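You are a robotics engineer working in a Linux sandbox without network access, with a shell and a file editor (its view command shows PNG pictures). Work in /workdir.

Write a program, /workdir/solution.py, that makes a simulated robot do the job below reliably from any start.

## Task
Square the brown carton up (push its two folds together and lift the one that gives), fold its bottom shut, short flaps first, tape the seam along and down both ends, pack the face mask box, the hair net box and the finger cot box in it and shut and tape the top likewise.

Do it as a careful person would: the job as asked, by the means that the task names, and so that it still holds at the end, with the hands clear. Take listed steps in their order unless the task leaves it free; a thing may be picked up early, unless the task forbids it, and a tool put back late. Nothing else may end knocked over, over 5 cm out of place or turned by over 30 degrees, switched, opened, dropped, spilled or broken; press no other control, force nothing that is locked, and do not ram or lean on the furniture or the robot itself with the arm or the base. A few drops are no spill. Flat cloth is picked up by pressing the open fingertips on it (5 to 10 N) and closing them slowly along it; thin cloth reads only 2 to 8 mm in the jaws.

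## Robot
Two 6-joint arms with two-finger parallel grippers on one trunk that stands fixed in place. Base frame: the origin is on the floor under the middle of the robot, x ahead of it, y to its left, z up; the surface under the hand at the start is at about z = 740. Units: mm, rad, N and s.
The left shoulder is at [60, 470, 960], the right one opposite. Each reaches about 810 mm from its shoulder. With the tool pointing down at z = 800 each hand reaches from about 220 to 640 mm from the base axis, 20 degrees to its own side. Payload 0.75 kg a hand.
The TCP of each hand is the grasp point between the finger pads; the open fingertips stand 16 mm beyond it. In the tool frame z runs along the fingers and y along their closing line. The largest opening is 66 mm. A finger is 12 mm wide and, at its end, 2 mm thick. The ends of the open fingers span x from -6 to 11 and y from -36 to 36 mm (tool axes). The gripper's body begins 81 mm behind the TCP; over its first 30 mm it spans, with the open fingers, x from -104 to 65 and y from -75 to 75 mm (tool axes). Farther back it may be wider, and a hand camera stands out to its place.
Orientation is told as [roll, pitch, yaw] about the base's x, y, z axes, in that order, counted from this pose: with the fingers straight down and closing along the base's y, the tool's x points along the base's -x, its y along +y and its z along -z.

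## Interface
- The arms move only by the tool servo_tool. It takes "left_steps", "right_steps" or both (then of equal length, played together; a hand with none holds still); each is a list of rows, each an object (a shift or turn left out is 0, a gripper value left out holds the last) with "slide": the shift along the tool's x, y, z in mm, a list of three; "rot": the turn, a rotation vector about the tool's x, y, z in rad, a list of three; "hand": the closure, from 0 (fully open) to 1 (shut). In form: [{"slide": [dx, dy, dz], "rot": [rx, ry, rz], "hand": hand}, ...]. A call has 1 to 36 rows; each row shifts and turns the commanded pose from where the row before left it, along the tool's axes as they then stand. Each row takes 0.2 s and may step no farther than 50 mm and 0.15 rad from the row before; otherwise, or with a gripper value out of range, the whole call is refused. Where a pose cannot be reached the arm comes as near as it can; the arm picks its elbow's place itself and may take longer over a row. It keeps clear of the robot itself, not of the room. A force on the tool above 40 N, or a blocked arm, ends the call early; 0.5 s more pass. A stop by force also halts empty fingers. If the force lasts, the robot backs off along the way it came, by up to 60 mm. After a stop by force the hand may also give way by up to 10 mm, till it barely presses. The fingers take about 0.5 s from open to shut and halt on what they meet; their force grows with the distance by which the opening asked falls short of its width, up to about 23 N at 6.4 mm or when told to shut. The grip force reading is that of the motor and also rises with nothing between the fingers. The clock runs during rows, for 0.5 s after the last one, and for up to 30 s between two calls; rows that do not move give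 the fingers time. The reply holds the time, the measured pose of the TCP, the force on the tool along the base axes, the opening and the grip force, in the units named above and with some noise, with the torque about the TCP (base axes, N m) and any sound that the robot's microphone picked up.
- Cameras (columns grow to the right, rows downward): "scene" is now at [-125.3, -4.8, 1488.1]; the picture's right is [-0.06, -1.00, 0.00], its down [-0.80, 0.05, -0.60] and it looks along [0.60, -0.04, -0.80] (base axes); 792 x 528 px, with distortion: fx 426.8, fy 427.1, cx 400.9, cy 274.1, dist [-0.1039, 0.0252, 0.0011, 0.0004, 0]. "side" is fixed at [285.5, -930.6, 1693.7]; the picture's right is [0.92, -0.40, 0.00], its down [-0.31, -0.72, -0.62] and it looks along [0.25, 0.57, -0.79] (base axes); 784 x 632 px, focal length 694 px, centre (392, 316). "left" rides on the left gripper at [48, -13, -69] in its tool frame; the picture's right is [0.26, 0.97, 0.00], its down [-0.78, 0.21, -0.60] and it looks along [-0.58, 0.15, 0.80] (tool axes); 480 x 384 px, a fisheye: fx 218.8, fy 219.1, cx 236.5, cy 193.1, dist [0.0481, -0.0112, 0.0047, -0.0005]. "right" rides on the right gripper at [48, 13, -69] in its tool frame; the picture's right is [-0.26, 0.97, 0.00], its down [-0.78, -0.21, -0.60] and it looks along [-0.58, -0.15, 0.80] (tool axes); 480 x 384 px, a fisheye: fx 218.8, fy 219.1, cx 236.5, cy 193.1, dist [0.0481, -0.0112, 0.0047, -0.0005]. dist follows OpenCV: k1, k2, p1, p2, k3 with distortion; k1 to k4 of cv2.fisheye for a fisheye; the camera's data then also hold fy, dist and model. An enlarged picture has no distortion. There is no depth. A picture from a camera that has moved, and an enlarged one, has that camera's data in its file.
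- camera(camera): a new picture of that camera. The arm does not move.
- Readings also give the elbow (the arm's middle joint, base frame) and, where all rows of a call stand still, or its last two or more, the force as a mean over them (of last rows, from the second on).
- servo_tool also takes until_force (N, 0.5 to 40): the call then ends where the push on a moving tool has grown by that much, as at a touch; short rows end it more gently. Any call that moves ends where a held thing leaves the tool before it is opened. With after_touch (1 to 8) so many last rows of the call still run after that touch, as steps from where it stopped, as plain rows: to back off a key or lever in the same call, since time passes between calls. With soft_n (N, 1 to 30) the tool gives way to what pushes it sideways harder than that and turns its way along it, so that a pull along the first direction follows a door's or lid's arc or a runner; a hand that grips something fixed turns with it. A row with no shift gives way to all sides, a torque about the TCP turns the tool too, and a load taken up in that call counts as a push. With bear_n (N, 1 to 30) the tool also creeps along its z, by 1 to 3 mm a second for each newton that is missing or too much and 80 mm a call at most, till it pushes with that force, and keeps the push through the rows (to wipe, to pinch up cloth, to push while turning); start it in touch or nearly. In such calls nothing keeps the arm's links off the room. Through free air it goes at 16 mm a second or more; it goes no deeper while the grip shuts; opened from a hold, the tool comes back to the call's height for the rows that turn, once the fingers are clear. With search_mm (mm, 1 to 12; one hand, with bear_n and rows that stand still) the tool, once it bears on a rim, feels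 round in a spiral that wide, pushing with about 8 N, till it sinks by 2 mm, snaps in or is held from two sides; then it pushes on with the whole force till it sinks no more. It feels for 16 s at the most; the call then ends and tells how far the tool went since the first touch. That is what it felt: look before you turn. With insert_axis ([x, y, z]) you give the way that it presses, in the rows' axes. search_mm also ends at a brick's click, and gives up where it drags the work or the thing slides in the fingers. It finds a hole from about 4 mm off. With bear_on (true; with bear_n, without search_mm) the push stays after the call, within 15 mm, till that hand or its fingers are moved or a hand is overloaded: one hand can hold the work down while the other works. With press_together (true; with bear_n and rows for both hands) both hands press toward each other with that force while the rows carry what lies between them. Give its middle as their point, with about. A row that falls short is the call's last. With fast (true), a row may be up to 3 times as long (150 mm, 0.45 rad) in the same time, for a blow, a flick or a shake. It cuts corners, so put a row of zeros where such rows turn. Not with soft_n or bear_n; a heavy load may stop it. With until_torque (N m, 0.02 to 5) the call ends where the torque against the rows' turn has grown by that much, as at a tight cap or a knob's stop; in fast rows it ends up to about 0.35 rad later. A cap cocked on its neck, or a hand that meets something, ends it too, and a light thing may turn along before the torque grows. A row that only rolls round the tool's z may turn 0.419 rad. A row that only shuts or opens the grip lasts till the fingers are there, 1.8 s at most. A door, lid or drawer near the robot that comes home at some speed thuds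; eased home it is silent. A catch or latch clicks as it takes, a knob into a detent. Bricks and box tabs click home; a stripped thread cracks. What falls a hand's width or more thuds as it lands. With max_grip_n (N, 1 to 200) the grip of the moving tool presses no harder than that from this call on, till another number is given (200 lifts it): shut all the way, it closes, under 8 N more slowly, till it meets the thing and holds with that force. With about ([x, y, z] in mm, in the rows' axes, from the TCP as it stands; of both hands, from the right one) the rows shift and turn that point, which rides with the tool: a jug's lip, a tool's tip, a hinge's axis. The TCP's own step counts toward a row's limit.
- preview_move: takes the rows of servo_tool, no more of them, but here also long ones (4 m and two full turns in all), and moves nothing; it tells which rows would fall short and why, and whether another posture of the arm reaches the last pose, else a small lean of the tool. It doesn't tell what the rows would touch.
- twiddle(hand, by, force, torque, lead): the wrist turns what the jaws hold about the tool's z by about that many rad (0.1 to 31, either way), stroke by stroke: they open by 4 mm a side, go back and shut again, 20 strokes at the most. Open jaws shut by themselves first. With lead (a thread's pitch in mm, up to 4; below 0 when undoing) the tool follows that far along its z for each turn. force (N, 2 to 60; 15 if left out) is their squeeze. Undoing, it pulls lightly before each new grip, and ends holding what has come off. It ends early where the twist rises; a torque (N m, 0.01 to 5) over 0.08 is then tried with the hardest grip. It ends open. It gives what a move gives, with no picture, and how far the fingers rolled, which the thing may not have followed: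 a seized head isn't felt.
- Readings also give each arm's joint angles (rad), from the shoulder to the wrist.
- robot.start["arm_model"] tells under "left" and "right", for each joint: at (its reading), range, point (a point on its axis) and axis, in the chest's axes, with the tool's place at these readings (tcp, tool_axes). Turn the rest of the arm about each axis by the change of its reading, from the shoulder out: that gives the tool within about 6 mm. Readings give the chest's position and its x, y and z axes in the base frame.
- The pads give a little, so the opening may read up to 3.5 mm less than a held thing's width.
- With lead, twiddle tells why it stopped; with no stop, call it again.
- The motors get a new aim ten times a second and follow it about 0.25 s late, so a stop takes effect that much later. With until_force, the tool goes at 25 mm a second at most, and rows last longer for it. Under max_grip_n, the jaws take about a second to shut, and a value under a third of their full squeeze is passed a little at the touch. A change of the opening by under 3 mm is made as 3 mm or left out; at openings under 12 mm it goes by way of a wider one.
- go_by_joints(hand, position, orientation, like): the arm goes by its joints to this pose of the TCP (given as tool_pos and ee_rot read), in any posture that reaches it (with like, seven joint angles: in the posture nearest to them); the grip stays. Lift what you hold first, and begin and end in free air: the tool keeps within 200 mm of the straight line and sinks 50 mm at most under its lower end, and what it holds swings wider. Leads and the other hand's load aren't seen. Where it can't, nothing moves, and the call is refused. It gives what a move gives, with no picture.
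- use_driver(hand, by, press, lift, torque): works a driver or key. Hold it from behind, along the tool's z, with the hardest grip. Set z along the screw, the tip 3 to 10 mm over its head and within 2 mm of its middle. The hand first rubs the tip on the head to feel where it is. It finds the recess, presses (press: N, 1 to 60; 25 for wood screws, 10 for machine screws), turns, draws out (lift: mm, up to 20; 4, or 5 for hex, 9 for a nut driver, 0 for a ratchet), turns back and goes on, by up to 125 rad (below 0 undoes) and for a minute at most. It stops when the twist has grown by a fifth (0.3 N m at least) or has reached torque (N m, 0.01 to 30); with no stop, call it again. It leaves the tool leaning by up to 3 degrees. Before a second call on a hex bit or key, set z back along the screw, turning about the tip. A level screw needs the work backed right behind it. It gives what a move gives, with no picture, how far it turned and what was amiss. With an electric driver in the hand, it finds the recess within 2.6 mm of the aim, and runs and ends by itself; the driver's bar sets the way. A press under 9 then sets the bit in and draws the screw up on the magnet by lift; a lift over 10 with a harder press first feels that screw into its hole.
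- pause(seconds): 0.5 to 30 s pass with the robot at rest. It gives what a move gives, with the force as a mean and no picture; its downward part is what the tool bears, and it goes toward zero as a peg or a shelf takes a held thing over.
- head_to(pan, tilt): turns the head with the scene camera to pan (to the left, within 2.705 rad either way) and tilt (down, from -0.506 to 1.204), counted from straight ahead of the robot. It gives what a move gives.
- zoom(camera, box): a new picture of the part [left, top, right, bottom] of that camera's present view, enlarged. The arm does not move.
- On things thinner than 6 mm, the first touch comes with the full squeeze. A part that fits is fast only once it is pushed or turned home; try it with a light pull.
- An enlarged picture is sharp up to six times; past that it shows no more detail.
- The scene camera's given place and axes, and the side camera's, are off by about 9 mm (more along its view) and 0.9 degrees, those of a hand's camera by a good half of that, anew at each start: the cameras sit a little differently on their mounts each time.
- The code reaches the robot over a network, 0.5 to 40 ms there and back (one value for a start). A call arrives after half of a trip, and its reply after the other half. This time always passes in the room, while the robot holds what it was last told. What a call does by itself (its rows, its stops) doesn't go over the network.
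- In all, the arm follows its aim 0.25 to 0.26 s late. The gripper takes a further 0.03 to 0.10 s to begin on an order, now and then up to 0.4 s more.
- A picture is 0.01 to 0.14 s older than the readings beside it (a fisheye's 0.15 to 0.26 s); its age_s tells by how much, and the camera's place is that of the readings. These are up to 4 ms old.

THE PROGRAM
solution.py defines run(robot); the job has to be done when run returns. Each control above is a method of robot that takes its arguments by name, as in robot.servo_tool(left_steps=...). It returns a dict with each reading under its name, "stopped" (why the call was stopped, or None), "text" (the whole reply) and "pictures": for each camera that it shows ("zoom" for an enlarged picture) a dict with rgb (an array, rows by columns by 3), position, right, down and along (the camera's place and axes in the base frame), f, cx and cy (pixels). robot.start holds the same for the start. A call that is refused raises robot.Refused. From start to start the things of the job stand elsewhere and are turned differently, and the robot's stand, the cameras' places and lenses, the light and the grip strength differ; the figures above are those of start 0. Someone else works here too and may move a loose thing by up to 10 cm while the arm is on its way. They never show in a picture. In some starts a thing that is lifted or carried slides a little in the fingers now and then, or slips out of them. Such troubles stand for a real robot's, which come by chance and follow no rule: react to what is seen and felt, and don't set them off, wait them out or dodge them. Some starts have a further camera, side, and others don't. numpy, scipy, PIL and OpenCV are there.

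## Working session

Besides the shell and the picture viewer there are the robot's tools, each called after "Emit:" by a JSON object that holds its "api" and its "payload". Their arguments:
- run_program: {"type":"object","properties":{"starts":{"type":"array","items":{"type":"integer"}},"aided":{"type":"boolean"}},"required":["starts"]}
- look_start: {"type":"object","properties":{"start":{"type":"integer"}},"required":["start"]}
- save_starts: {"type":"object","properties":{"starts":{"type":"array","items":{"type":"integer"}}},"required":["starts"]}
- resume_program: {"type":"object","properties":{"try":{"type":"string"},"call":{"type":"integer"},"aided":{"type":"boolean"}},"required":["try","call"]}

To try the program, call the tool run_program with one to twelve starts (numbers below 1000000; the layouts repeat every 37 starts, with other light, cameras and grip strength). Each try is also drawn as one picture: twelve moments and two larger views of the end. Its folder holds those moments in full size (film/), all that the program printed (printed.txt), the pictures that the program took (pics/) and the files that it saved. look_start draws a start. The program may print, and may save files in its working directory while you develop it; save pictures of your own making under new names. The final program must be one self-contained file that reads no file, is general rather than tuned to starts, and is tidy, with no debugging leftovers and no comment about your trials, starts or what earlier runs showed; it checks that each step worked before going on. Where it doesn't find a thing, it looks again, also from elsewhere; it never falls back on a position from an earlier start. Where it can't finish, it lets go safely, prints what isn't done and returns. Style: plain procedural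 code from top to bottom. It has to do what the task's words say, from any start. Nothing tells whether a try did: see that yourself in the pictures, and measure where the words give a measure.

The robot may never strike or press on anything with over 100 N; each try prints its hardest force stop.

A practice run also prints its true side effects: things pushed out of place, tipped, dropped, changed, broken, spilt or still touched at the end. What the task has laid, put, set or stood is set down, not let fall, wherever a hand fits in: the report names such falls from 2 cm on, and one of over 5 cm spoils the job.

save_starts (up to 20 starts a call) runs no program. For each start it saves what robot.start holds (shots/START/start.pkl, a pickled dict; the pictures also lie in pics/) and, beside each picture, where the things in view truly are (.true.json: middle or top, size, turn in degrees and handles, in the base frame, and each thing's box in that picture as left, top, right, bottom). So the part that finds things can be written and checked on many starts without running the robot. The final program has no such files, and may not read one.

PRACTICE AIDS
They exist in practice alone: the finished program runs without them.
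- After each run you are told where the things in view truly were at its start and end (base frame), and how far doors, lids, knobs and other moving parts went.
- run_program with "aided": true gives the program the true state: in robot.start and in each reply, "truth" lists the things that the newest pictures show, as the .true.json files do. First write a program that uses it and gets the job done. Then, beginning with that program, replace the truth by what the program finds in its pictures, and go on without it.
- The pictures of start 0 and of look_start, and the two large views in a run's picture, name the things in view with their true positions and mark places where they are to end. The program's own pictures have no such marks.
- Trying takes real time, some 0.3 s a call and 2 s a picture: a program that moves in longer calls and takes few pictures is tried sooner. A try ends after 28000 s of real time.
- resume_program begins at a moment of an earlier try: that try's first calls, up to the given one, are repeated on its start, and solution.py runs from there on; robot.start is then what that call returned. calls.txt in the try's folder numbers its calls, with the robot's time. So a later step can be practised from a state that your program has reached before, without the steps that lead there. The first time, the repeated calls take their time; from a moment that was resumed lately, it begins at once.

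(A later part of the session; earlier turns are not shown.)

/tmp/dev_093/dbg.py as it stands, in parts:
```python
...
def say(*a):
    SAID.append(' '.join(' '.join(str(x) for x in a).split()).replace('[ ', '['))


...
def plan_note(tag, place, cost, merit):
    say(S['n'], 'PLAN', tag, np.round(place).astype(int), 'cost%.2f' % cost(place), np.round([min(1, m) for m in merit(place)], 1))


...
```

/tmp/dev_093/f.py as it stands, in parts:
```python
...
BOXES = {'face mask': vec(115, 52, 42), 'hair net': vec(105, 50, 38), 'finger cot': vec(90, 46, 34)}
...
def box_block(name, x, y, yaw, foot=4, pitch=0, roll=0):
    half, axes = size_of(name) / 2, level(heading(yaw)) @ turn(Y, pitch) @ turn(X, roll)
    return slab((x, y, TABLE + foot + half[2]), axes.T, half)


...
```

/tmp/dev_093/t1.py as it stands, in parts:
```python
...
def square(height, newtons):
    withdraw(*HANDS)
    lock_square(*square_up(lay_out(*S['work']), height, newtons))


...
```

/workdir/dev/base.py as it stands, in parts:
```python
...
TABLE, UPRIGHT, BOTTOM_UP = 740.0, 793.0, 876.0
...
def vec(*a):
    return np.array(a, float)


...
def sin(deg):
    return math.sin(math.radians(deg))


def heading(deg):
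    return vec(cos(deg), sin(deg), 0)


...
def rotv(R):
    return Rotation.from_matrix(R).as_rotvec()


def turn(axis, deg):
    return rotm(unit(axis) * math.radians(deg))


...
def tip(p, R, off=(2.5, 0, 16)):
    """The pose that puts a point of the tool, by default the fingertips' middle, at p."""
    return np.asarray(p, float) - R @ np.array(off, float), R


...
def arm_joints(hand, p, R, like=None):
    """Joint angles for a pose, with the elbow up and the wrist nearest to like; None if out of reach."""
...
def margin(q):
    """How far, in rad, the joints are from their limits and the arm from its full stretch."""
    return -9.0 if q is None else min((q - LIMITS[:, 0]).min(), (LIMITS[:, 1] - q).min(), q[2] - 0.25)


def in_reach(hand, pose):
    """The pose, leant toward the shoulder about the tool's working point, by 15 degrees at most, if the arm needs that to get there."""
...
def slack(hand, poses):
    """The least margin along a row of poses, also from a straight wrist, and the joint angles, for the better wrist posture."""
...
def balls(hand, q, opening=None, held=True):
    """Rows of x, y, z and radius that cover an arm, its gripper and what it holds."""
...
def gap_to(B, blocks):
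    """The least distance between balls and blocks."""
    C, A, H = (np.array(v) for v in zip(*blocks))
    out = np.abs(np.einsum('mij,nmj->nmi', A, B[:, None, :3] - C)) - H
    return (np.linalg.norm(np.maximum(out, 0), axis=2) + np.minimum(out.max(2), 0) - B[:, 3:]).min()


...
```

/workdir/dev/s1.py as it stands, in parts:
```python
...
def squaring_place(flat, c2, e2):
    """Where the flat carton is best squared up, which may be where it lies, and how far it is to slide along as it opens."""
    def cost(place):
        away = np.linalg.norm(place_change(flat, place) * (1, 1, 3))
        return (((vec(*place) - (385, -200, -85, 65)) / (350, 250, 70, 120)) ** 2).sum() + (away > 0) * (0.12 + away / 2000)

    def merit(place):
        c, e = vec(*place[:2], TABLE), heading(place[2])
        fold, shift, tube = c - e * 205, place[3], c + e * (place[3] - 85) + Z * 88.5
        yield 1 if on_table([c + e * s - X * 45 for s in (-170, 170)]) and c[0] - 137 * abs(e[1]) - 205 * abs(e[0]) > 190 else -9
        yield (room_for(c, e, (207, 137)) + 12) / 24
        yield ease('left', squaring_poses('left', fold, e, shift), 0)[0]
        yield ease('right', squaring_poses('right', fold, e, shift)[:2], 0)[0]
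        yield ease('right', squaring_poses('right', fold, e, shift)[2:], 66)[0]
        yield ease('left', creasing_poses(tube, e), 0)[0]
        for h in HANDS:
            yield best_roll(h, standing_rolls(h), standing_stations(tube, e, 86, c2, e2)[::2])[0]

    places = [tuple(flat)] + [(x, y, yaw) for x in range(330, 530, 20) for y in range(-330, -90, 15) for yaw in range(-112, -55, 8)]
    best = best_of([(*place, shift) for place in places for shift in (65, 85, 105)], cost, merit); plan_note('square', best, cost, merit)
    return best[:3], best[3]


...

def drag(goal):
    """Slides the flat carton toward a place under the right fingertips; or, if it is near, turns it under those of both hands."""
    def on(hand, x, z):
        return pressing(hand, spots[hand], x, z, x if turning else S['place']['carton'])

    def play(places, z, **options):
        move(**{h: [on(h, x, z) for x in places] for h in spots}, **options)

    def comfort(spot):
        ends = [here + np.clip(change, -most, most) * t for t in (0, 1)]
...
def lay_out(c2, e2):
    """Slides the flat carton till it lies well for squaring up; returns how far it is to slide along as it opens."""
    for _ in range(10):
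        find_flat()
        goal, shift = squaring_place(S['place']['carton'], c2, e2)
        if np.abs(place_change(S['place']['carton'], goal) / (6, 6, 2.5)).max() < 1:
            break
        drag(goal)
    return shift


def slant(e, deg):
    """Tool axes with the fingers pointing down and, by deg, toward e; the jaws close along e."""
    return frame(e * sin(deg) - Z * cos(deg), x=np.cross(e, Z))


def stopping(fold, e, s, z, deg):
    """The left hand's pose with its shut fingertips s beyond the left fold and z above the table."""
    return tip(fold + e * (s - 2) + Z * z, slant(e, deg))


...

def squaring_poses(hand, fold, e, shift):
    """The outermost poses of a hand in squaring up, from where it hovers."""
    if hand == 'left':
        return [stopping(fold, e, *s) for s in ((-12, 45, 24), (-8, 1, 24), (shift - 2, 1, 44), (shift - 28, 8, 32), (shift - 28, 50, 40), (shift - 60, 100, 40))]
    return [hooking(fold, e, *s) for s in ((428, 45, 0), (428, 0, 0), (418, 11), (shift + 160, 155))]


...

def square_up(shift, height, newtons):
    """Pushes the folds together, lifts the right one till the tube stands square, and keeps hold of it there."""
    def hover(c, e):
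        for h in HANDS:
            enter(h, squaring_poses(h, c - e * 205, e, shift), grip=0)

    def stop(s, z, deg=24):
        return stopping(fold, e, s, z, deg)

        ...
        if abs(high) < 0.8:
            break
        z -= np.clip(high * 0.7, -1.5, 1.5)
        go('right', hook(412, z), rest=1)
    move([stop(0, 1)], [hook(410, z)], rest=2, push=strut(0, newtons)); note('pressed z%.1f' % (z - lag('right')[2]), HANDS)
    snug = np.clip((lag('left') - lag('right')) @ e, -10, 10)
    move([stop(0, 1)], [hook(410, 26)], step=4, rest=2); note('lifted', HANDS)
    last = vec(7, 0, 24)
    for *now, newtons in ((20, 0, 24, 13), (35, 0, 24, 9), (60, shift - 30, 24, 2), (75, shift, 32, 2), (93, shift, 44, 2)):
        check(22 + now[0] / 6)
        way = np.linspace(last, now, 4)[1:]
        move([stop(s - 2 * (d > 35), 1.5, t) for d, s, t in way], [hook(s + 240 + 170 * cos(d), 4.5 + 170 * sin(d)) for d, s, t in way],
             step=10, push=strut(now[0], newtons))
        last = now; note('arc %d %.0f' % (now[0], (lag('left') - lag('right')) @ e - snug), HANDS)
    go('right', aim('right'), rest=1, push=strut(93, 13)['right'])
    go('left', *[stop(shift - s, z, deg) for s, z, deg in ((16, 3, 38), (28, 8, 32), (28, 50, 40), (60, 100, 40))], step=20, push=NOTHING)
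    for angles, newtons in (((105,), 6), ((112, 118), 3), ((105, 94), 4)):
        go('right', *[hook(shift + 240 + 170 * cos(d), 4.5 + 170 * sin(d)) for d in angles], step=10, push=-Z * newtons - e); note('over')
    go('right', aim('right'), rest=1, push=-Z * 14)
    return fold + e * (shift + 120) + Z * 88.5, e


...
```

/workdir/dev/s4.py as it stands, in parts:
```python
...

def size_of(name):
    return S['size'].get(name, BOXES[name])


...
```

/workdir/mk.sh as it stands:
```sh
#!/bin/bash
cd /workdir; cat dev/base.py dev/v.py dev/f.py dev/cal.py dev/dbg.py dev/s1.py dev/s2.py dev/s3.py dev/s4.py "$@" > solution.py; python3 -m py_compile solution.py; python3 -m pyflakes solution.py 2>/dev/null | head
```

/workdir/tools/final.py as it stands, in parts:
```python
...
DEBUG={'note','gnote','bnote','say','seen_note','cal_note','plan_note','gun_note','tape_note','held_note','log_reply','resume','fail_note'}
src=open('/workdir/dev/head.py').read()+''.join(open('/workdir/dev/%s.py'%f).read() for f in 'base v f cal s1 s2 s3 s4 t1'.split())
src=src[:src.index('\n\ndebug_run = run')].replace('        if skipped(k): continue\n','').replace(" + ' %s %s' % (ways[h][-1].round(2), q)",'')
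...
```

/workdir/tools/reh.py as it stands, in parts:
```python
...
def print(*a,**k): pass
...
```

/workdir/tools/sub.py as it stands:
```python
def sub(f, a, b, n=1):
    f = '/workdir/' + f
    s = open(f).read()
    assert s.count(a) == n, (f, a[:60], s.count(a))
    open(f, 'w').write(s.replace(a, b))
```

```bash
cd /workdir && python3 - <<'E'
exec(open('/workdir/tools/sub.py').read())
sub('dev/s1.py','''        return [stopping(fold, e, *s) for s in ((-12, 45, 24), (-8, 1, 24), (shift - 2, 1, 44), (shift - 28, 8, 32), (shift - 28, 50, 40), (shift - 60, 100, 40))]''',
'''        sliding = ((0, 1, 24), (-8, 1, 32), (-8, 1, 44), (-20, 3, 38), (-28, 8, 32), (-28, 50, 40), (-60, 100, 40))
        return [stopping(fold, e, -12, z, 24) for z in (45, 1)] + [stopping(fold, e, shift + s, z, deg) for s, z, deg in sliding]''')
sub('dev/s1.py',"(60, shift - 30, 24, 2), (75, shift, 32, 2), (93, shift, 44, 2)","(55, shift - 30, 24, 2), (68, shift, 24, 2), (93, shift, 44, 2)")
E
./mk.sh dev/t1.py; for n in 5 8 10 26 34 17; do (SHOW=PLAN python3 tools/dry.py $n 2>&1 | grep -E 'PLAN square|DRY' | uniq | tail -5 | cut -c1-100 | tr '\n' '|'; echo) ; done
```

```text
6 PLAN square [430 -255 -72 65] cost0.29 [1. 0.1 0. 1. 1. 0.3 1. 1. ]|15 PLAN square [430 -255 -72 65] cost0.27 [1. 0.1 0. 1. 1. 0.3 1. 1. ]|27 PLAN square [430 -255 -73 105] cost0.21 [1. 0.1 0. 1. 1. 0.2 1. 0.8]|
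6 PLAN square [370 -195 -96 85] cost0.19 [1. 1. 0.5 1. 1. 1. 1. 0.6]|15 PLAN square [370 -195 -96 85] cost0.05 [1. 1. 0.5 1. 1. 1. 1. 0.6]|
DRY call 21 l cam table 730|6 PLAN square [450 -270 -88 65] cost0.32 [1. 0.2 -0. 1. 1. 0.9 0.6 1. ]|13 PLAN square [450 -270 -88 65] cost0.32 [1. 0.2 -0. 1. 1. 0.9 0.6 1. ]|
DRY call 24 left jump [0.95 0.89 1.38 1.13 0.23 0.22] [0.96 0.86 1.36 0.67 0.3  0.68]|6 PLAN square [435 -217 -72 65] cost0.06 [1. 0.3 0.4 0.2 0.3 0.6 1. 0.6]|
6 PLAN square [350 -270 -96 85] cost0.28 [1. 0.5 0.1 0.5 0.6 0.9 1. 1. ]|15 PLAN square [350 -270 -96 85] cost0.27 [1. 0.5 0.1 0.5 0.6 0.9 1. 1. ]|27 PLAN square [350 -270 -96 85] cost0.14 [1. 0.5 0.1 0.5 0.6 0.9 1. 1. ]|
6 PLAN square [350 -300 -96 65] cost0.36 [1. 0.1 0.1 1. 1. 1. 1. 1. ]|15 PLAN square [350 -300 -96 65] cost0.35 [1. 0.1 0.1 1. 1. 1. 1. 1. ]|27 PLAN square [350 -300 -96 65] cost0.19 [1. 0.1 0.1 1. 1. 1. 1. 1. ]|
```

```bash
cd /workdir && cp dev/s1.py /tmp/s1_tilt.py && python3 - <<'E'
exec(open('/workdir/tools/sub.py').read())
sub('dev/s1.py','''    """The left hand's pose with its shut fingertips s beyond the left fold and z above the table."""
    return tip(fold + e * (s - 2) + Z * z, slant(e, deg))''','''    """The left hand's pose with its shut fingertips s beyond the left fold and z above the table, swung a little toward its shoulder."""
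    return tip(fold + e * (s - 4) + Z * z, slant(turn(Z, 20) @ e, deg))''')
E
./mk.sh dev/t1.py; for n in 5 8 10 26 34 17; do (SHOW=PLAN python3 tools/dry.py $n 2>&1 | grep -E 'PLAN square|DRY' | uniq | tail -3 | cut -c1-100 | tr '\n' '|'; echo) ; done
```

```text
6 PLAN square [350 -270 -96 65] cost0.31 [1. 0.5 0.1 0.5 0.6 1. 0.7 1. ]|15 PLAN square [350 -270 -96 65] cost0.25 [1. 0.5 0.1 0.5 0.6 1. 0.7 1. ]|27 PLAN square [350 -270 -96 65] cost0.11 [1. 0.5 0.1 0.5 0.6 1. 0.7 1. ]|
6 PLAN square [410 -210 -96 65] cost0.16 [1. 0.5 0.5 0.6 0.7 1. 1. 0.8]|15 PLAN square [410 -210 -96 65] cost0.03 [1. 0.5 0.5 0.6 0.6 1. 1. 0.7]|
17 PLAN square [390 -315 -80 65] cost0.40 [1. 1. 0.3 0.8 1. 0.3 1. 0.9]|29 PLAN square [390 -315 -80 65] cost0.35 [1. 1. 0.3 0.8 1. 0.3 1. 0.9]|41 PLAN square [390 -315 -80 65] cost0.22 [1. 1. 0.3 0.8 1. 0.3 1. 0.9]|
DRY call 24 left jump [ 1.06  0.87  1.42 -1.03  0.11  2.7 ] [ 1.05  0.84  1.4  -0.39  0.22  2.05]|6 PLAN square [435 -217 -72 65] cost0.06 [1. 0.3 0.5 0.2 0.3 0.6 1. 0.6]|
6 PLAN square [450 -270 -80 65] cost0.28 [1. 0.2 0.2 0.6 0.7 0.6 1. 0.8]|15 PLAN square [450 -270 -80 65] cost0.26 [1. 0.2 0.2 0.6 0.7 0.6 1. 0.8]|27 PLAN square [450 -270 -80 65] cost0.12 [1. 0.2 0.2 0.6 0.7 0.6 1. 0.8]|
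6 PLAN square [370 -315 -88 65] cost0.37 [1. 0.6 0.3 1. 1. 0.2 1. 0.9]|15 PLAN square [370 -315 -88 65] cost0.36 [1. 0.6 0.3 1. 1. 0.2 1. 0.9]|27 PLAN square [370 -315 -88 65] cost0.22 [1. 0.6 0.3 1. 1. 0.2 1. 0.9]|
```

```bash
cd /workdir && cat > /tmp/brk.py <<'E'
import json,glob,pickle,numpy as np,sys
N={}; exec(''.join(open('/workdir/dev/%s.py'%f).read() for f in 'base v f cal s1'.split()).replace('size_of(name)','BOXES[name]'),N); globals().update(N)
S=N['S']; S.update(point={'left':Z*16},held={'left':np.zeros((0,4))})
def case(boxes,place):
    blocks=[box_block(n,*b) for n,b in zip(BOXES,boxes)]
    c,e=vec(*place[:2],TABLE),heading(place[2]); fold=c-e*205; sh=place[3]
    for yaw in (0,10,20,30):
        out=[]
        for s,z,deg in ((-12,1,24),(sh-35,1,24),(sh-35,1,30),(sh,1,24),(sh-2,1,32),(sh-2,1,44),(sh-16,3,38),(sh-28,8,32)):
            P=tip(fold+e*(s-2)+Z*z,slant(turn(Z,yaw)@e,deg)); P2=in_reach('left',P); q=arm_joints('left',*P2)
            out.append('%3.0f/%.2f%s'%(gap_to(balls('left',q,0)[:-3],blocks),margin(q),'*%d'%np.degrees(np.linalg.norm(rotv(P[1].T@P2[1]))) if P2[0] is not P[0] else '  ')+' b%.1f'%q[4])
        print(' yaw',yaw,' '.join(out))
print('10'); case([(378,15,95),(465,22,95),(551,29,95)],(390,-315,-80,65))
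print('5'); case([(392,54,93),(480,58,93),(566,62,93)],(412,-270,-80,85))
print('26'); case([(426,102,94),(513,108,94),(599,115,94)],(375,-227,-98,85))
print('34'); case([(592,65,94),(504,59,94),(419,54,94)],(350,-270,-96,65))
print('17'); case([(463,-45,3),(458,43,3),(453,129,3)],(350,-300,-96,65))
E
python3 /tmp/brk.py
```

```text
10
 yaw 0   6/0.20   b0.7   6/0.06*3 b0.8   1/0.09   b0.7   4/0.03*14 b0.6  -0/0.06*9 b0.5  -4/0.06   b0.5 -11/0.09   b0.6   4/0.09   b0.7
 yaw 10  10/0.22   b0.7  16/0.06*2 b0.8  13/0.11   b0.7  16/0.04*14 b0.5  14/0.06*7 b0.5  11/0.09   b0.3  10/0.11   b0.5  14/0.12   b0.6
 yaw 20  14/0.23   b0.7  31/0.06*2 b0.8  30/0.12   b0.7  30/0.05*14 b0.5  31/0.06*7 b0.5  26/0.09   b0.3  30/0.12   b0.5  31/0.12   b0.6
 yaw 30  20/0.22   b0.7  46/0.06*3 b0.8  46/0.10   b0.7  28/0.04*14 b0.5  27/0.06*8 b0.5  26/0.07   b0.4  37/0.10   b0.5  49/0.11   b0.7
5
 yaw 0   1/0.30   b0.7  11/0.06*0 b0.9   1/0.13   b0.7  18/0.06*13 b0.6  14/0.06*5 b0.6   7/0.10   b0.4  -1/0.12   b0.5   5/0.13   b0.7
 yaw 10   3/0.32   b0.6  14/0.08   b0.8   3/0.16   b0.6  23/0.06*11 b0.6  20/0.06*3 b0.6  15/0.13   b0.3   5/0.15   b0.4   7/0.16   b0.6
 yaw 20   6/0.33   b0.6  24/0.09   b0.8  19/0.17   b0.6  33/0.06*11 b0.6  33/0.06*2 b0.6  29/0.14   b0.3  23/0.16   b0.4  22/0.17   b0.6
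 yaw 30  11/0.32   b0.6  40/0.08   b0.9  37/0.16   b0.6  40/0.06*11 b0.6  43/0.06*3 b0.6  27/0.13   b0.3  38/0.15   b0.5  40/0.16   b0.6
26
 yaw 0   3/0.29   b0.8  14/0.12   b0.9   1/0.17   b0.8  35/0.06*4 b0.9  25/0.07   b0.9  11/0.13   b0.7   3/0.15   b0.7   6/0.17   b0.8
 yaw 10   3/0.33   b0.7  14/0.17   b0.8   1/0.22   b0.7  37/0.06*1 b0.9  25/0.14   b0.7  12/0.19   b0.5   4/0.21   b0.6   6/0.23   b0.7
 yaw 20   4/0.36   b0.6  18/0.21   b0.8   9/0.25   b0.6  43/0.08   b0.9  30/0.18   b0.6  24/0.23   b0.3  15/0.25   b0.4  13/0.26   b0.6
 yaw 30   6/0.37   b0.6  31/0.23   b0.7  26/0.28   b0.5  54/0.10   b0.8  45/0.20   b0.5  33/0.26   b0.2  34/0.28   b0.3  30/0.29   b0.5
34
 yaw 0  19/0.26   b0.8  20/0.13   b0.9   9/0.18   b0.8  30/0.07*5 b0.8  19/0.07   b0.8   6/0.14   b0.6  -1/0.16   b0.7  12/0.18   b0.8
 yaw 10  23/0.29   b0.7  28/0.17   b0.8  19/0.22   b0.6  39/0.07*2 b0.8  27/0.13   b0.7  20/0.19   b0.4  16/0.21   b0.5  22/0.23   b0.6
 yaw 20  27/0.32   b0.6  41/0.20   b0.7  36/0.25   b0.6  52/0.06*0 b0.9  43/0.16   b0.6  38/0.23   b0.3  36/0.25   b0.4  39/0.26   b0.5
 yaw 30  31/0.33   b0.6  56/0.21   b0.7  54/0.26   b0.5  68/0.07   b0.8  58/0.18   b0.5  35/0.24   b0.2  46/0.26   b0.3  56/0.27   b0.5
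17
 yaw 0  10/0.16   b0.9  12/0.06*4 b0.9   5/0.06*0 b0.9  19/0.06*14 b0.6  13/0.06*8 b0.6   7/0.06*3 b0.6   2/0.06*0 b0.7   7/0.06*0 b0.8
 yaw 10  15/0.20   b0.8  24/0.06*1 b0.9  21/0.11   b0.7  33/0.06*12 b0.6  27/0.06*5 b0.6  23/0.10   b0.5  21/0.12   b0.6  22/0.12   b0.7
 yaw 20  17/0.23   b0.7  29/0.07   b0.9  28/0.15   b0.7  44/0.06*10 b0.6  42/0.06*2 b0.6  26/0.14   b0.3  33/0.15   b0.5  32/0.16   b0.6
 yaw 30  18/0.24   b0.7  35/0.09   b0.8  35/0.16   b0.6  42/0.06*9 b0.6  42/0.06*0 b0.6  26/0.15   b0.3  37/0.17   b0.4  39/0.17   b0.6
```

```bash
cd /workdir && python3 - <<'E'
exec(open('/workdir/tools/sub.py').read())
sub('dev/s1.py',"slant(turn(Z, 20) @ e, deg)","slant(turn(Z, 18) @ e, deg)")
sub('dev/s1.py','''        sliding = ((0, 1, 24), (-8, 1, 32), (-8, 1, 44), (-20, 3, 38), (-28, 8, 32), (-28, 50, 40), (-60, 100, 40))''',
'''        sliding = ((-38, 1, 28), (-4, 1, 39), (-4, 1, 46), (-16, 3, 39), (-28, 8, 32), (-28, 50, 40), (-60, 100, 40))''')
sub('dev/s1.py',"(55, shift - 30, 24, 2), (68, shift, 24, 2), (93, shift, 44, 2)","(60, shift - 35, 28, 2), (75, shift, 39, 2), (93, shift, 46, 2)")
sub('dev/s1.py',"((16, 3, 38), (28, 8, 32)","((16, 3, 39), (28, 8, 32)")
E
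./mk.sh dev/t1.py; W=100 H=30 tools/all.sh 'FAILED,AGAIN,PLAN' > /tmp/all.txt; python3 - <<'E'
for l in open('/tmp/all.txt'):
    n,rest=l.split(' ',1); P=rest.strip().split('|')
    sq=[p for p in P if 'PLAN square' in p]
    print(n,sq[-1].split('square')[1] if sq else '', [p[4:44] for p in P if 'DRY' in p or 'FAILED' in p or 'AGAIN' in p][:3] or '')
E
```

```text
#0  [390 -150 -90 65] cost0.05 [1. 1. 0.9 1. 1. 1. 1. 1. ] ['call 33 left jump [ 0.85  0.77  1.72  1.']
#1  [350 -270 -96 65] cost0.11 [1. 1. 0.8 1. 1. 1. 1. 1. ] ['call 487 right jump [-0.33 -0.2   2.13 -']
#2  [448 -132 -86 65] cost0.11 [1. 1. 0.9 1. 1. 1. 1. 1. ] ['call 24 left jump [ 0.77  0.8   1.65  1.', 'call 24 left jump [0.77 0.75 1.62 1.21 0']
#3  [490 -165 -86 65] cost0.11 [1. 1. 0.9 1. 1. 1. 1. 1. ] ['call 33 left jump [ 0.76  0.91  1.37  1.']
#4  [410 -225 -88 85] cost0.05 [1. 1. 0.9 1. 1. 1. 1. 1. ] ['call 33 left jump [0.96 0.95 1.27 1.06 0']
#5  [450 -270 -80 85] cost0.15 [1. 0.2 0.3 0.6 0.7 0.3 0.7 0.9] 
#6  [390 -225 -88 65] cost0.01 [1. 1. 0.9 1. 1. 1. 1. 1. ] ['call 45 left jump [ 0.97  0.87  1.44  1.']
#7  [350 -240 -96 85] cost0.09 [1. 1. 0.6 0.6 0.8 0.9 1. 1. ] ['call 45 left jump [1.01 0.94 1.3  1.17 0']
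#8  [410 -210 -96 85] cost0.06 [1. 0.5 0.5 0.6 0.6 1. 1. 0.8] 
#9  [350 -210 -96 65] cost0.04 [1. 1. 0.9 1. 1. 1. 1. 1. ] ['call 36 left jump [ 0.95  0.85  1.53  1.']
#10  [390 -315 -80 65] cost0.22 [1. 1. 0.3 0.8 1. 0.3 1. 0.9] ['call 66 l body st1 -15', 'call 67 l body st1 -15', 'call 70 l body st1 -18']
#11  [350 -210 -96 85] cost0.06 [1. 1. 0.9 1. 1. 0.9 1. 1. ] ['call 36 left jump [ 0.98  0.87  1.45  1.']
#12  [395 -255 -88 65] cost0.05 [1. 1. 0.9 1. 1. 1. 1. 0.8] ['call 47 left jump [1.   0.95 1.28 1.02 0', 'call 247 r bracket table 742']
#13  [470 -240 -80 65] cost0.09 [1. 1. 0.9 1. 1. 1. 1. 1. ] 
#14  [444 -213 -90 85] cost0.06 [1. 1. 0.6 0.7 1. 1. 1. 0.6] 
#15  [390 -195 -88 65] cost0.00 [1. 1. 0.9 1. 1. 1. 1. 1. ] ['call 54 left jump [ 0.94  0.83  1.57  1.', 'call 54 left jump [0.93 0.79 1.54 0.99 0']
#16  [350 -285 -96 65] cost0.15 [1. 1. 0.8 1. 1. 1. 1. 1. ] 
#17  [370 -330 -88 65] cost0.27 [1. 1. 0.3 1. 1. 0.3 1. 0.9] 
#18  [390 -195 -88 65] cost0.00 [1. 0.8 0.7 0.5 0.5 1. 1. 0.3] ['call 45 left jump [ 0.94  0.83  1.57  1.', 'call 45 left jump [0.93 0.79 1.54 0.99 0']
#19  [490 -264 -80 65] cost0.16 [1. 0.3 0.3 1. 1. 0.4 1. 1. ] ['call 10 l finger table 723', 'call 11 l finger table 721', 'call 12 l finger table 721']
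#20  [470 -240 -80 65] cost0.09 [1. 1. 0.9 1. 1. 1. 1. 1. ] 
#21  [390 -195 -97 65] cost0.03 [1. 1. 0.9 1. 1. 1. 1. 1. ] 
#22  [350 -210 -96 65] cost0.04 [1. 1. 0.9 1. 1. 1. 1. 1. ] ['call 36 left jump [ 0.95  0.85  1.53  1.']
#23  [350 -255 -96 105] cost0.19 [1. 0.9 0.7 1. 1. 0.7 1. 1. ] 
#24  [370 -195 -96 65] cost0.03 [1. 1. 0.9 1. 1. 1. 1. 1. ] ['call 45 left jump [ 0.9   0.85  1.53  1.']
#25  [450 -117 -88 65] cost0.15 [1. 1. 0.9 1. 1. 1. 1. 1. ] ['call 60 left jump [ 0.72  0.79  1.66  1.']
#26  [435 -217 -72 85] cost0.09 [1. 0.3 0.5 0.2 0.3 0.9 1. 0.8] ['call 24 left jump [ 1.06  0.92  1.34 -0.']
#27  [470 -240 -80 65] cost0.09 [1. 1. 0.9 1. 1. 1. 1. 1. ] 
#28  [395 -195 -88 65] cost0.00 [1. 1. 0.9 1. 1. 1. 1. 1. ] ['call 45 left jump [ 0.93  0.83  1.56  1.', 'call 45 left jump [0.92 0.79 1.52 0.96 0']
#29  [390 -195 -102 65] cost0.06 [1. 1. 0.9 1. 1. 1. 1. 1. ] 
#30  [390 -195 -87 65] cost0.00 [1. 1. 0.9 1. 1. 1. 1. 1. ] ['call 33 left jump [ 0.94  0.83  1.58  1.', 'call 33 left jump [0.94 0.78 1.55 0.98 0']
#31  [350 -270 -96 105] cost0.22 [1. 0.5 0.4 0.5 0.6 0.7 1. 0.8] ['call 10 l finger table 725', 'call 11 l finger table 723', 'call 12 l finger table 723']
#32  [430 -240 -80 85] cost0.08 [1. 0.9 0.7 0.9 1. 0.9 1. 0.8] ['call 486 right jump [-0.34 -0.19  2.12  ']
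#33  [410 -270 -80 65] cost0.09 [1. 1. 0.6 1. 1. 0.6 1. 1. ] 
#34  [450 -270 -80 65] cost0.12 [1. 0.2 0.2 0.6 0.7 0.6 1. 0.8] 
#35  [390 -195 -88 65] cost0.00 [1. 1. 0.9 1. 1. 1. 1. 1. ] ['call 45 left jump [ 0.94  0.83  1.57  1.', 'call 45 left jump [0.93 0.79 1.54 0.99 0']
#36  [410 -255 -90 65] cost0.06 [1. 1. 0.9 1. 1. 1. 1. 1. ] 
```

```bash
cd /workdir && python3 - <<'E'
exec(open('/workdir/tools/sub.py').read())
f='dev/s1.py'
sub(f,'''    """Where the flat carton is best squared up, which may be where it lies, and how far it is to slide along as it opens."""''',
'''    """Where the flat carton is best squared up, which may be where it lies; how far it is to slide along as it opens,
    and how far the left hand is to swing toward its shoulder to keep off the boxes."""''')
sub(f,"(((vec(*place) - (385, -200, -85, 65)) / (350, 250, 70, 120)) ** 2)","(((vec(*place) - (385, -200, -85, 65, 0)) / (350, 250, 70, 120, 70)) ** 2)")
sub(f,"fold, shift, tube = c - e * 205, place[3], c + e","fold, style, tube = c - e * 205, place[3:], c + e")
sub(f,"squaring_poses('left', fold, e, shift), 0)","squaring_poses('left', fold, e, *style), 0)")
sub(f,"squaring_poses('right', fold, e, shift)[:2]","squaring_poses('right', fold, e, *style)[:2]")
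sub(f,"squaring_poses('right', fold, e, shift)[2:]","squaring_poses('right', fold, e, *style)[2:]")
sub(f,"for place in places for shift in (65, 85, 105)], cost, merit)","for place in places for shift in (65, 85, 105) for swing in (0, 10, 20)], cost, merit)")
sub(f,"[(*place, shift) for place","[(*place, shift, swing) for place")
sub(f,"return best[:3], best[3]","return best[:3], best[3:]")
sub(f,'''returns how far it is to slide along as it opens."""
    for _ in range(10):''','''returns the shift and the swing that suit it there."""
    for _ in range(10):''')
sub(f,"goal, shift = squaring_place","goal, style = squaring_place")
sub(f,"        drag(goal)\n    return shift","        drag(goal)\n    return style")
sub(f,'''def stopping(fold, e, s, z, deg):
    """The left hand's pose with its shut fingertips s beyond the left fold and z above the table, swung a little toward its shoulder."""
    return tip(fold + e * (s - 4) + Z * z, slant(turn(Z, 18) @ e, deg))''','''def stopping(fold, e, swing, s, z, deg):
    """The left hand's pose with its shut fingertips s beyond the left fold and z above the table."""
    return tip(fold + e * (s - 2 - 6 * sin(swing)) + Z * z, slant(turn(Z, swing) @ e, deg))''')
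sub(f,"def squaring_poses(hand, fold, e, shift):","def squaring_poses(hand, fold, e, shift, swing):")
sub(f,"[stopping(fold, e, -12, z, 24) for z in (45, 1)] + [stopping(fold, e, shift + s, z, deg) for s, z, deg in sliding]","[stopping(fold, e, swing, -12, z, 24) for z in (45, 1)] + [stopping(fold, e, swing, shift + s, z, deg) for s, z, deg in sliding]")
sub(f,"def square_up(shift, height, newtons):","def square_up(shift, swing, height, newtons):")
sub(f,"squaring_poses(h, c - e * 205, e, shift), grip=0)","squaring_poses(h, c - e * 205, e, shift, swing), grip=0)")
sub(f,"return stopping(fold, e, s, z, deg)","return stopping(fold, e, swing, s, z, deg)")
sub(f,"(-4, 1, 46)","(-4, 1, 45)")
sub(f,"(93, shift, 46, 2)","(93, shift, 45, 2)")
sub('dev/t1.py',"square_up(lay_out(*S['work']), height, newtons)","square_up(*lay_out(*S['work']), height, newtons)")
E
cat > tools/plans.py <<'E'
for l in open('/tmp/all.txt'):
    n,rest=l.split(' ',1); P=rest.strip().split('|')
    sq=[p for p in P if 'PLAN square' in p]
    print(n,sq[-1].split('square')[1] if sq else '', [p[4:30] for p in P if 'DRY' in p or 'FAILED' in p or 'AGAIN' in p][:3] or '')
E
./mk.sh dev/t1.py; time (W=100 H=30 tools/all.sh 'FAILED,AGAIN,PLAN' > /tmp/all.txt); python3 tools/plans.py
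```

```text
#0  [390 -150 -90 65 20] cost0.13 [1 1 1 1 1 1 1 1] ['call 33 left jump [ 0.87  ']
#1  [350 -270 -96 65 20] cost0.19 [1. 1. 0.9 1. 1. 1. 1. 1. ] ['call 487 right jump [-0.33']
#2  [448 -132 -86 85 0] cost0.14 [1 1 1 1 1 1 1 1] 
#3  [450 -150 -96 65 0] cost0.10 [1. 1. 1. 1. 1. 1. 1. 1.] 
#4  [390 -225 -88 85 0] cost0.04 [1. 1. 1. 1. 1. 1. 1. 1.] 
#5  [450 -270 -80 85 10] cost0.17 [1. 0.2 0.3 0.6 0.7 0.3 0.7 0.9] ['call 41 l rail box', 'call 42 l rail box']
#6  [430 -240 -78 65 0] cost0.05 [1 1 1 1 1 1 1 1] 
#7  [450 -255 -80 65 20] cost0.17 [1. 0.8 0.7 0.7 0.7 0.9 1. 0.8] 
#8  [410 -210 -96 85 0] cost0.06 [1. 0.5 0.6 0.6 0.6 1. 1. 0.8] 
#9  [430 -210 -80 65 0] cost0.02 [1 1 1 1 1 1 1 1] 
#10  [390 -315 -80 65 10] cost0.24 [1. 1. 0.3 0.8 1. 0.3 1. 0.9] ['call 66 l body st1 -20', 'call 67 l body st1 -15', 'call 70 l body st1 -18']
#11  [450 -225 -80 65 10] cost0.07 [1 1 1 1 1 1 1 1] 
#12  [390 -255 -88 65 0] cost0.05 [1. 1. 0.9 1. 1. 1. 1. 0.8] ['call 247 r bracket table 7']
#13  [450 -225 -72 65 0] cost0.08 [1 1 1 1 1 1 1 1] 
#14  [444 -213 -90 85 10] cost0.08 [1. 1. 0.7 0.7 1. 1. 1. 0.6] 
#15  [473 -202 -78 65 0] cost0.07 [1 1 1 1 1 1 1 1] 
#16  [412 -257 -80 85 10] cost0.11 [1. 0.8 0.8 1. 1. 0.7 1. 1. ] 
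#17  [370 -330 -88 65 10] cost0.29 [1. 1. 0.3 1. 1. 0.3 1. 0.9] ['call 42 l rail table 740', 'call 43 l rail table 740']
#18  [490 -165 -72 65 10] cost0.16 [1. 0.8 0.5 0.9 1. 1. 1. 0.6] ['call 45 left jump [ 0.85  ']
#19  [490 -264 -80 65 10] cost0.18 [1. 0.3 0.3 1. 1. 0.4 1. 1. ] ['call 10 l finger table 723', 'call 11 l finger table 721', 'call 12 l finger table 721']
#20  [410 -210 -96 65 0] cost0.03 [1. 1. 0.8 0.9 1. 1. 1. 1. ] 
#21  [390 -195 -97 65 10] cost0.05 [1. 1. 1. 1. 1. 1. 1. 1.] 
#22  [430 -210 -80 65 0] cost0.02 [1 1 1 1 1 1 1 1] 
#23  [350 -255 -96 85 10] cost0.13 [1. 0.9 0.6 1. 1. 0.9 1. 1. ] 
#24  [450 -195 -72 65 0] cost0.07 [1. 1. 1. 1. 1. 1. 1. 1.] ['call 45 left jump [ 0.9   ']
#25  [430 -150 -80 65 0] cost0.06 [1 1 1 1 1 1 1 1] 
#26  [435 -217 -72 65 0] cost0.06 [1. 0.3 0.4 0.2 0.3 0.6 1. 0.6] ['call 24 left jump [0.95 0.']
#27  [350 -225 -96 65 0] cost0.04 [1. 1. 0.8 0.8 1. 1. 1. 1. ] 
#28  [448 -206 -78 65 0] cost0.04 [1 1 1 1 1 1 1 1] 
#29  [390 -195 -102 65 10] cost0.08 [1 1 1 1 1 1 1 1] 
#30  [390 -195 -87 65 0] cost0.00 [1 1 1 1 1 1 1 1] 
#31  [350 -270 -96 65 0] cost0.11 [1. 0.5 0.4 0.5 0.6 1. 0.9 1. ] ['call 10 l finger table 725', 'call 11 l finger table 723', 'call 12 l finger table 723']
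#32  [430 -240 -80 85 20] cost0.16 [1. 0.9 0.7 0.9 1. 0.9 1. 0.8] ['call 486 right jump [-0.34']
#33  [410 -270 -80 65 20] cost0.17 [1. 1. 0.7 1. 1. 0.6 1. 1. ] 
#34  [450 -270 -80 85 10] cost0.17 [1. 0.2 0.2 0.6 0.7 0.3 1. 0.9] 
#35  [390 -195 -88 65 0] cost0.00 [1 1 1 1 1 1 1 1] 
#36  [390 -255 -90 65 10] cost0.07 [1 1 1 1 1 1 1 1] 
real	8m30.858s
user	16m15.984s
sys	0m1.488s
```

```bash
cd /workdir && cp /tmp/s1_tilt.py dev/s1.py && python3 - <<'E'
exec(open('/workdir/tools/sub.py').read())
f='dev/s1.py'
sub('dev/t1.py',"square_up(*lay_out(*S['work']), height, newtons)","square_up(lay_out(*S['work']), height, newtons)")
sub(f,'''    """The left hand's pose with its shut fingertips s beyond the left fold and z above the table."""
    return tip(fold + e * (s - 2) + Z * z, slant(e, deg))''','''    """The left hand's pose with its shut fingertips s beyond the left fold and z above the table.
    Near the boxes it swings toward its shoulder, which takes the gripper's body away from them."""
    swing = np.interp(gap_to(vec((*(fold - e * 110 + Z * 20), 0)), [S['things'][name] for name in BOXES]), (20, 60), (17, 0))
    return tip(fold + e * (s - 2 - 6 * sin(swing)) + Z * z, slant(turn(Z, swing) @ e, deg))''')
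sub(f,'''sliding = ((0, 1, 24), (-8, 1, 32), (-8, 1, 44), (-20, 3, 38), (-28, 8, 32), (-28, 50, 40), (-60, 100, 40))''',
'''sliding = ((-40, 1, 28), (-6, 1, 39), (-6, 1, 45), (-20, 3, 39), (-30, 8, 32), (-28, 50, 40), (-60, 100, 40))''')
sub(f,"(55, shift - 30, 24, 2), (68, shift, 24, 2), (93, shift, 44, 2)","(60, shift - 35, 28, 2), (75, shift, 39, 2), (93, shift, 45, 2)")
E
cat >> dev/dbg.py <<'E'


def squaring_gap(place, shift):
    c, e = vec(*place[:2], TABLE), heading(place[2])
    way = slack('left', squaring_poses('left', c - e * 205, e, shift))[1]
    return min(gap_to(balls('left', q, 0)[:-3], [S['things'][n] for n in BOXES]) for q in way), min(abs(q[4]) for q in way)
E
python3 - <<'E'
exec(open('/workdir/tools/sub.py').read())
sub('dev/s1.py',"plan_note('square', best, cost, merit)","plan_note('square', best, cost, merit); say('PLAN gap %.0f bend %.2f' % squaring_gap(best[:3], best[3]))")
sub('tools/plans.py',"if sq else '',","if sq else '', [p for p in P if 'PLAN gap' in p][-1][5:],")
E
./mk.sh dev/t1.py; time (W=100 H=40 tools/all.sh 'FAILED,AGAIN,PLAN' > /tmp/all.txt); python3 tools/plans.py
```

```text
#0  [390 -150 -90 65] cost0.05 [1 1 1 1 1 1 1 1] gap 22 bend 0.27 ['call 33 left jump [ 0.85  ', 'call 33 left jump [0.85 0.']
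#1  [350 -270 -96 65] cost0.11 [1. 1. 0.8 1. 1. 1. 1. 1. ] gap 16 bend 0.31 ['call 487 right jump [-0.33']
#2  [448 -132 -86 65] cost0.11 [1 1 1 1 1 1 1 1] gap 23 bend 0.28 ['call 24 left jump [ 0.77  ']
#3  [490 -165 -86 65] cost0.11 [1 1 1 1 1 1 1 1] gap 26 bend 0.49 
#4  [430 -225 -88 85] cost0.06 [1. 1. 0.9 1. 1. 1. 1. 1. ] gap 20 bend 0.29 
#5  [450 -270 -80 85] cost0.15 [1. 0.2 0.3 0.6 0.7 0.3 0.7 0.9] gap 2 bend 0.31 
#6  [370 -241 -96 65] cost0.05 [1 1 1 1 1 1 1 1] gap 20 bend 0.33 
#7  [350 -240 -96 85] cost0.09 [1. 1. 0.6 0.6 0.8 0.9 1. 1. ] gap 18 bend 0.30 
#8  [410 -210 -96 85] cost0.06 [1. 0.5 0.5 0.6 0.6 1. 1. 0.8] gap 18 bend 0.40 
#9  [390 -195 -90 65] cost0.01 [1. 1. 0.8 1. 1. 1. 1. 1. ] gap 16 bend 0.26 ['call 33 left jump [ 0.92  ']
#10  [390 -315 -80 65] cost0.22 [1. 1. 0.3 0.8 1. 0.3 1. 0.9] gap 12 bend 0.26 ['call 66 l body st1 -15', 'call 67 l body st1 -15', 'call 70 l body st1 -18']
#11  [470 -210 -80 85] cost0.09 [1 1 1 1 1 1 1 1] gap 21 bend 0.20 
#12  [395 -255 -88 65] cost0.05 [1. 1. 1. 1. 1. 1. 1. 0.8] gap 25 bend 0.42 ['call 247 r bracket table 7']
#13  [470 -225 -80 65] cost0.07 [1. 1. 1. 1. 1. 1. 1. 1.] gap 19 bend 0.21 
#14  [444 -213 -90 85] cost0.06 [1. 1. 0.6 0.7 1. 1. 1. 0.6] gap 11 bend 0.35 
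#15  [473 -202 -78 65] cost0.07 [1 1 1 1 1 1 1 1] gap 46 bend 0.42 
#16  [350 -285 -96 65] cost0.15 [1. 1. 0.8 1. 1. 1. 1. 1. ] gap 16 bend 0.33 
#17  [370 -330 -88 65] cost0.27 [1. 1. 0.3 1. 1. 0.3 1. 0.9] gap 19 bend 0.33 ['call 42 l rail table 738', 'call 43 l rail table 737']
#18  [390 -195 -88 65] cost0.00 [1. 0.8 0.7 0.5 0.5 1. 1. 0.3] gap 12 bend 0.22 ['call 45 left jump [ 0.93  ']
#19  [490 -264 -80 65] cost0.16 [1. 0.3 0.3 1. 1. 0.4 1. 1. ] gap 32 bend 0.38 ['call 10 l finger table 723', 'call 11 l finger table 721', 'call 12 l finger table 721']
#20  [450 -210 -96 65] cost0.06 [1. 1. 0.8 0.9 1. 1. 0.9 1. ] gap 16 bend 0.49 
#21  [390 -195 -97 65] cost0.03 [1 1 1 1 1 1 1 1] gap 28 bend 0.40 
#22  [350 -210 -96 65] cost0.04 [1. 1. 1. 1. 1. 1. 1. 1.] gap 21 bend 0.33 ['call 36 left jump [ 0.94  ']
#23  [350 -255 -96 105] cost0.19 [1. 0.9 0.7 1. 1. 0.7 1. 1. ] gap 16 bend 0.33 
#24  [350 -195 -96 65] cost0.04 [1. 1. 1. 1. 1. 1. 1. 1.] gap 26 bend 0.46 
#25  [430 -150 -80 65] cost0.06 [1 1 1 1 1 1 1 1] gap 38 bend 0.33 ['call 69 left jump [ 0.82  ']
#26  [435 -217 -72 65] cost0.06 [1. 0.3 0.4 0.2 0.3 0.6 1. 0.6] gap 24 bend 0.23 ['call 24 left jump [0.95 0.']
#27  [470 -240 -80 65] cost0.09 [1. 1. 0.9 1. 1. 1. 1. 1. ] gap 20 bend 0.24 
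#28  [448 -206 -78 65] cost0.04 [1 1 1 1 1 1 1 1] gap 36 bend 0.32 ['call 24 left jump [0.88 0.']
#29  [390 -195 -88 65] cost0.00 [1 1 1 1 1 1 1 1] gap 47 bend 0.49 
#30  [390 -195 -87 65] cost0.00 [1 1 1 1 1 1 1 1] gap 67 bend 0.48 
#31  [350 -270 -96 85] cost0.14 [1. 0.5 0.4 0.5 0.6 0.9 1. 1. ] gap 13 bend 0.33 ['call 10 l finger table 725', 'call 11 l finger table 723', 'call 12 l finger table 723']
#32  [430 -240 -80 85] cost0.08 [1. 0.9 0.7 0.9 1. 0.9 1. 0.8] gap 18 bend 0.16 ['call 486 right jump [-0.34']
#33  [390 -270 -90 85] cost0.11 [1. 1. 0.5 1. 1. 1. 1. 1. ] gap 26 bend 0.30 
#34  [450 -270 -80 65] cost0.12 [1. 0.2 0.2 0.6 0.7 0.6 1. 0.8] gap 8 bend 0.23 
#35  [390 -195 -88 65] cost0.00 [1 1 1 1 1 1 1 1] gap 31 bend 0.41 
#36  [390 -255 -90 65] cost0.05 [1 1 1 1 1 1 1 1] gap 22 bend 0.32 
real	5m41.707s
user	10m21.468s
sys	0m2.548s
```

```bash
cd /workdir && python3 - <<'E'
exec(open('/workdir/tools/sub.py').read())
sub('dev/s1.py',"(20, 60), (17, 0))","(15, 45), (17, 0))")
E
cp dev/s1.py /tmp/s1_keep.py; python3 - <<'E'
exec(open('/workdir/tools/sub.py').read())
sub('dev/s1.py',"    return best[:3], best[3]","    for P in [(410,-270,-80,85),(390,-270,-80,85),(410,-285,-80,65),(390,-285,-80,65),(350,-270,-96,85),(370,-270,-88,85)]: plan_note('try', P, cost, merit); say('PLAN gap %.0f bend %.2f' % squaring_gap(P[:3], P[3]))\n    return best[:3], best[3]")
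E
./mk.sh dev/t1.py; SHOW=PLAN python3 tools/dry.py 5 2>&1 | grep PLAN | head -15; cp /tmp/s1_keep.py dev/s1.py
```

```text
6 PLAN work [375 -215 -65] cost0.06 [1 1 1]
6 PLAN square [450 -270 -80 85] cost0.32 [1. 0.2 0.3 0.6 0.7 0.3 0.7 0.9]
PLAN gap 2 bend 0.31
6 PLAN try [410 -270 -80 85] cost0.30 [1. 0.5 0.2 -0.9 -0.7 0.4 1. 0.5]
PLAN gap 5 bend 0.21
6 PLAN try [390 -270 -80 85] cost0.30 [1. 0.7 0.2 -1.2 -0.7 -0.2 1. 0.5]
PLAN gap 13 bend 0.24
6 PLAN try [410 -285 -80 65] cost0.31 [1. -0.1 0.4 -1. -0.7 0.5 1. 0.5]
PLAN gap 15 bend 0.19
6 PLAN try [390 -285 -80 65] cost0.31 [1. 0. 0.4 -1.2 -0.9 -0.3 1. 0.5]
PLAN gap 18 bend 0.23
6 PLAN try [350 -270 -96 85] cost0.34 [1. 0.5 0.1 0.5 0.6 0.9 0.8 1. ]
PLAN gap -2 bend 0.33
6 PLAN try [370 -270 -88 85] cost0.30 [1. 0.9 0.1 -1.2 -0.7 0.2 1. 0.5]
PLAN gap 4 bend 0.22
```

```bash
cd /workdir && ./mk.sh dev/t1.py && W=100 H=40 tools/all.sh 'FAILED,AGAIN,PLAN' 0 10 18 26 32 34 17 11 > /tmp/all.txt; python3 tools/plans.py; grep -c swing solution.py
```

```text
#0  [390 -150 -90 65] cost0.05 [1 1 1 1 1 1 1 1] gap 20 bend 0.30 ['call 33 left jump [ 0.84  ']
#10  [390 -315 -80 65] cost0.22 [1. 1. 0.3 0.8 1. 0.3 1. 0.9] gap 11 bend 0.26 ['call 66 l body st1 -20', 'call 67 l body st1 -15', 'call 70 l body st1 -18']
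#18  [390 -195 -88 65] cost0.00 [1. 0.8 0.7 0.5 0.5 1. 1. 0.3] gap 12 bend 0.22 ['call 45 left jump [ 0.93  ']
#26  [435 -217 -72 65] cost0.06 [1. 0.3 0.4 0.2 0.3 0.6 1. 0.6] gap 24 bend 0.23 ['call 24 left jump [0.95 0.']
#32  [430 -240 -80 85] cost0.08 [1. 0.9 0.7 0.9 1. 0.9 1. 0.8] gap 18 bend 0.16 ['call 486 right jump [-0.34']
#34  [450 -270 -80 65] cost0.12 [1. 0.2 0.2 0.6 0.7 0.6 1. 0.8] gap 8 bend 0.23 
#17  [370 -315 -88 65] cost0.22 [1. 0.6 0.3 1. 1. 0.2 1. 0.9] gap 19 bend 0.50 
#11  [450 -225 -80 65] cost0.05 [1 1 1 1 1 1 1 1] gap 24 bend 0.22 ['call 45 left jump [0.92 0.']
11
```

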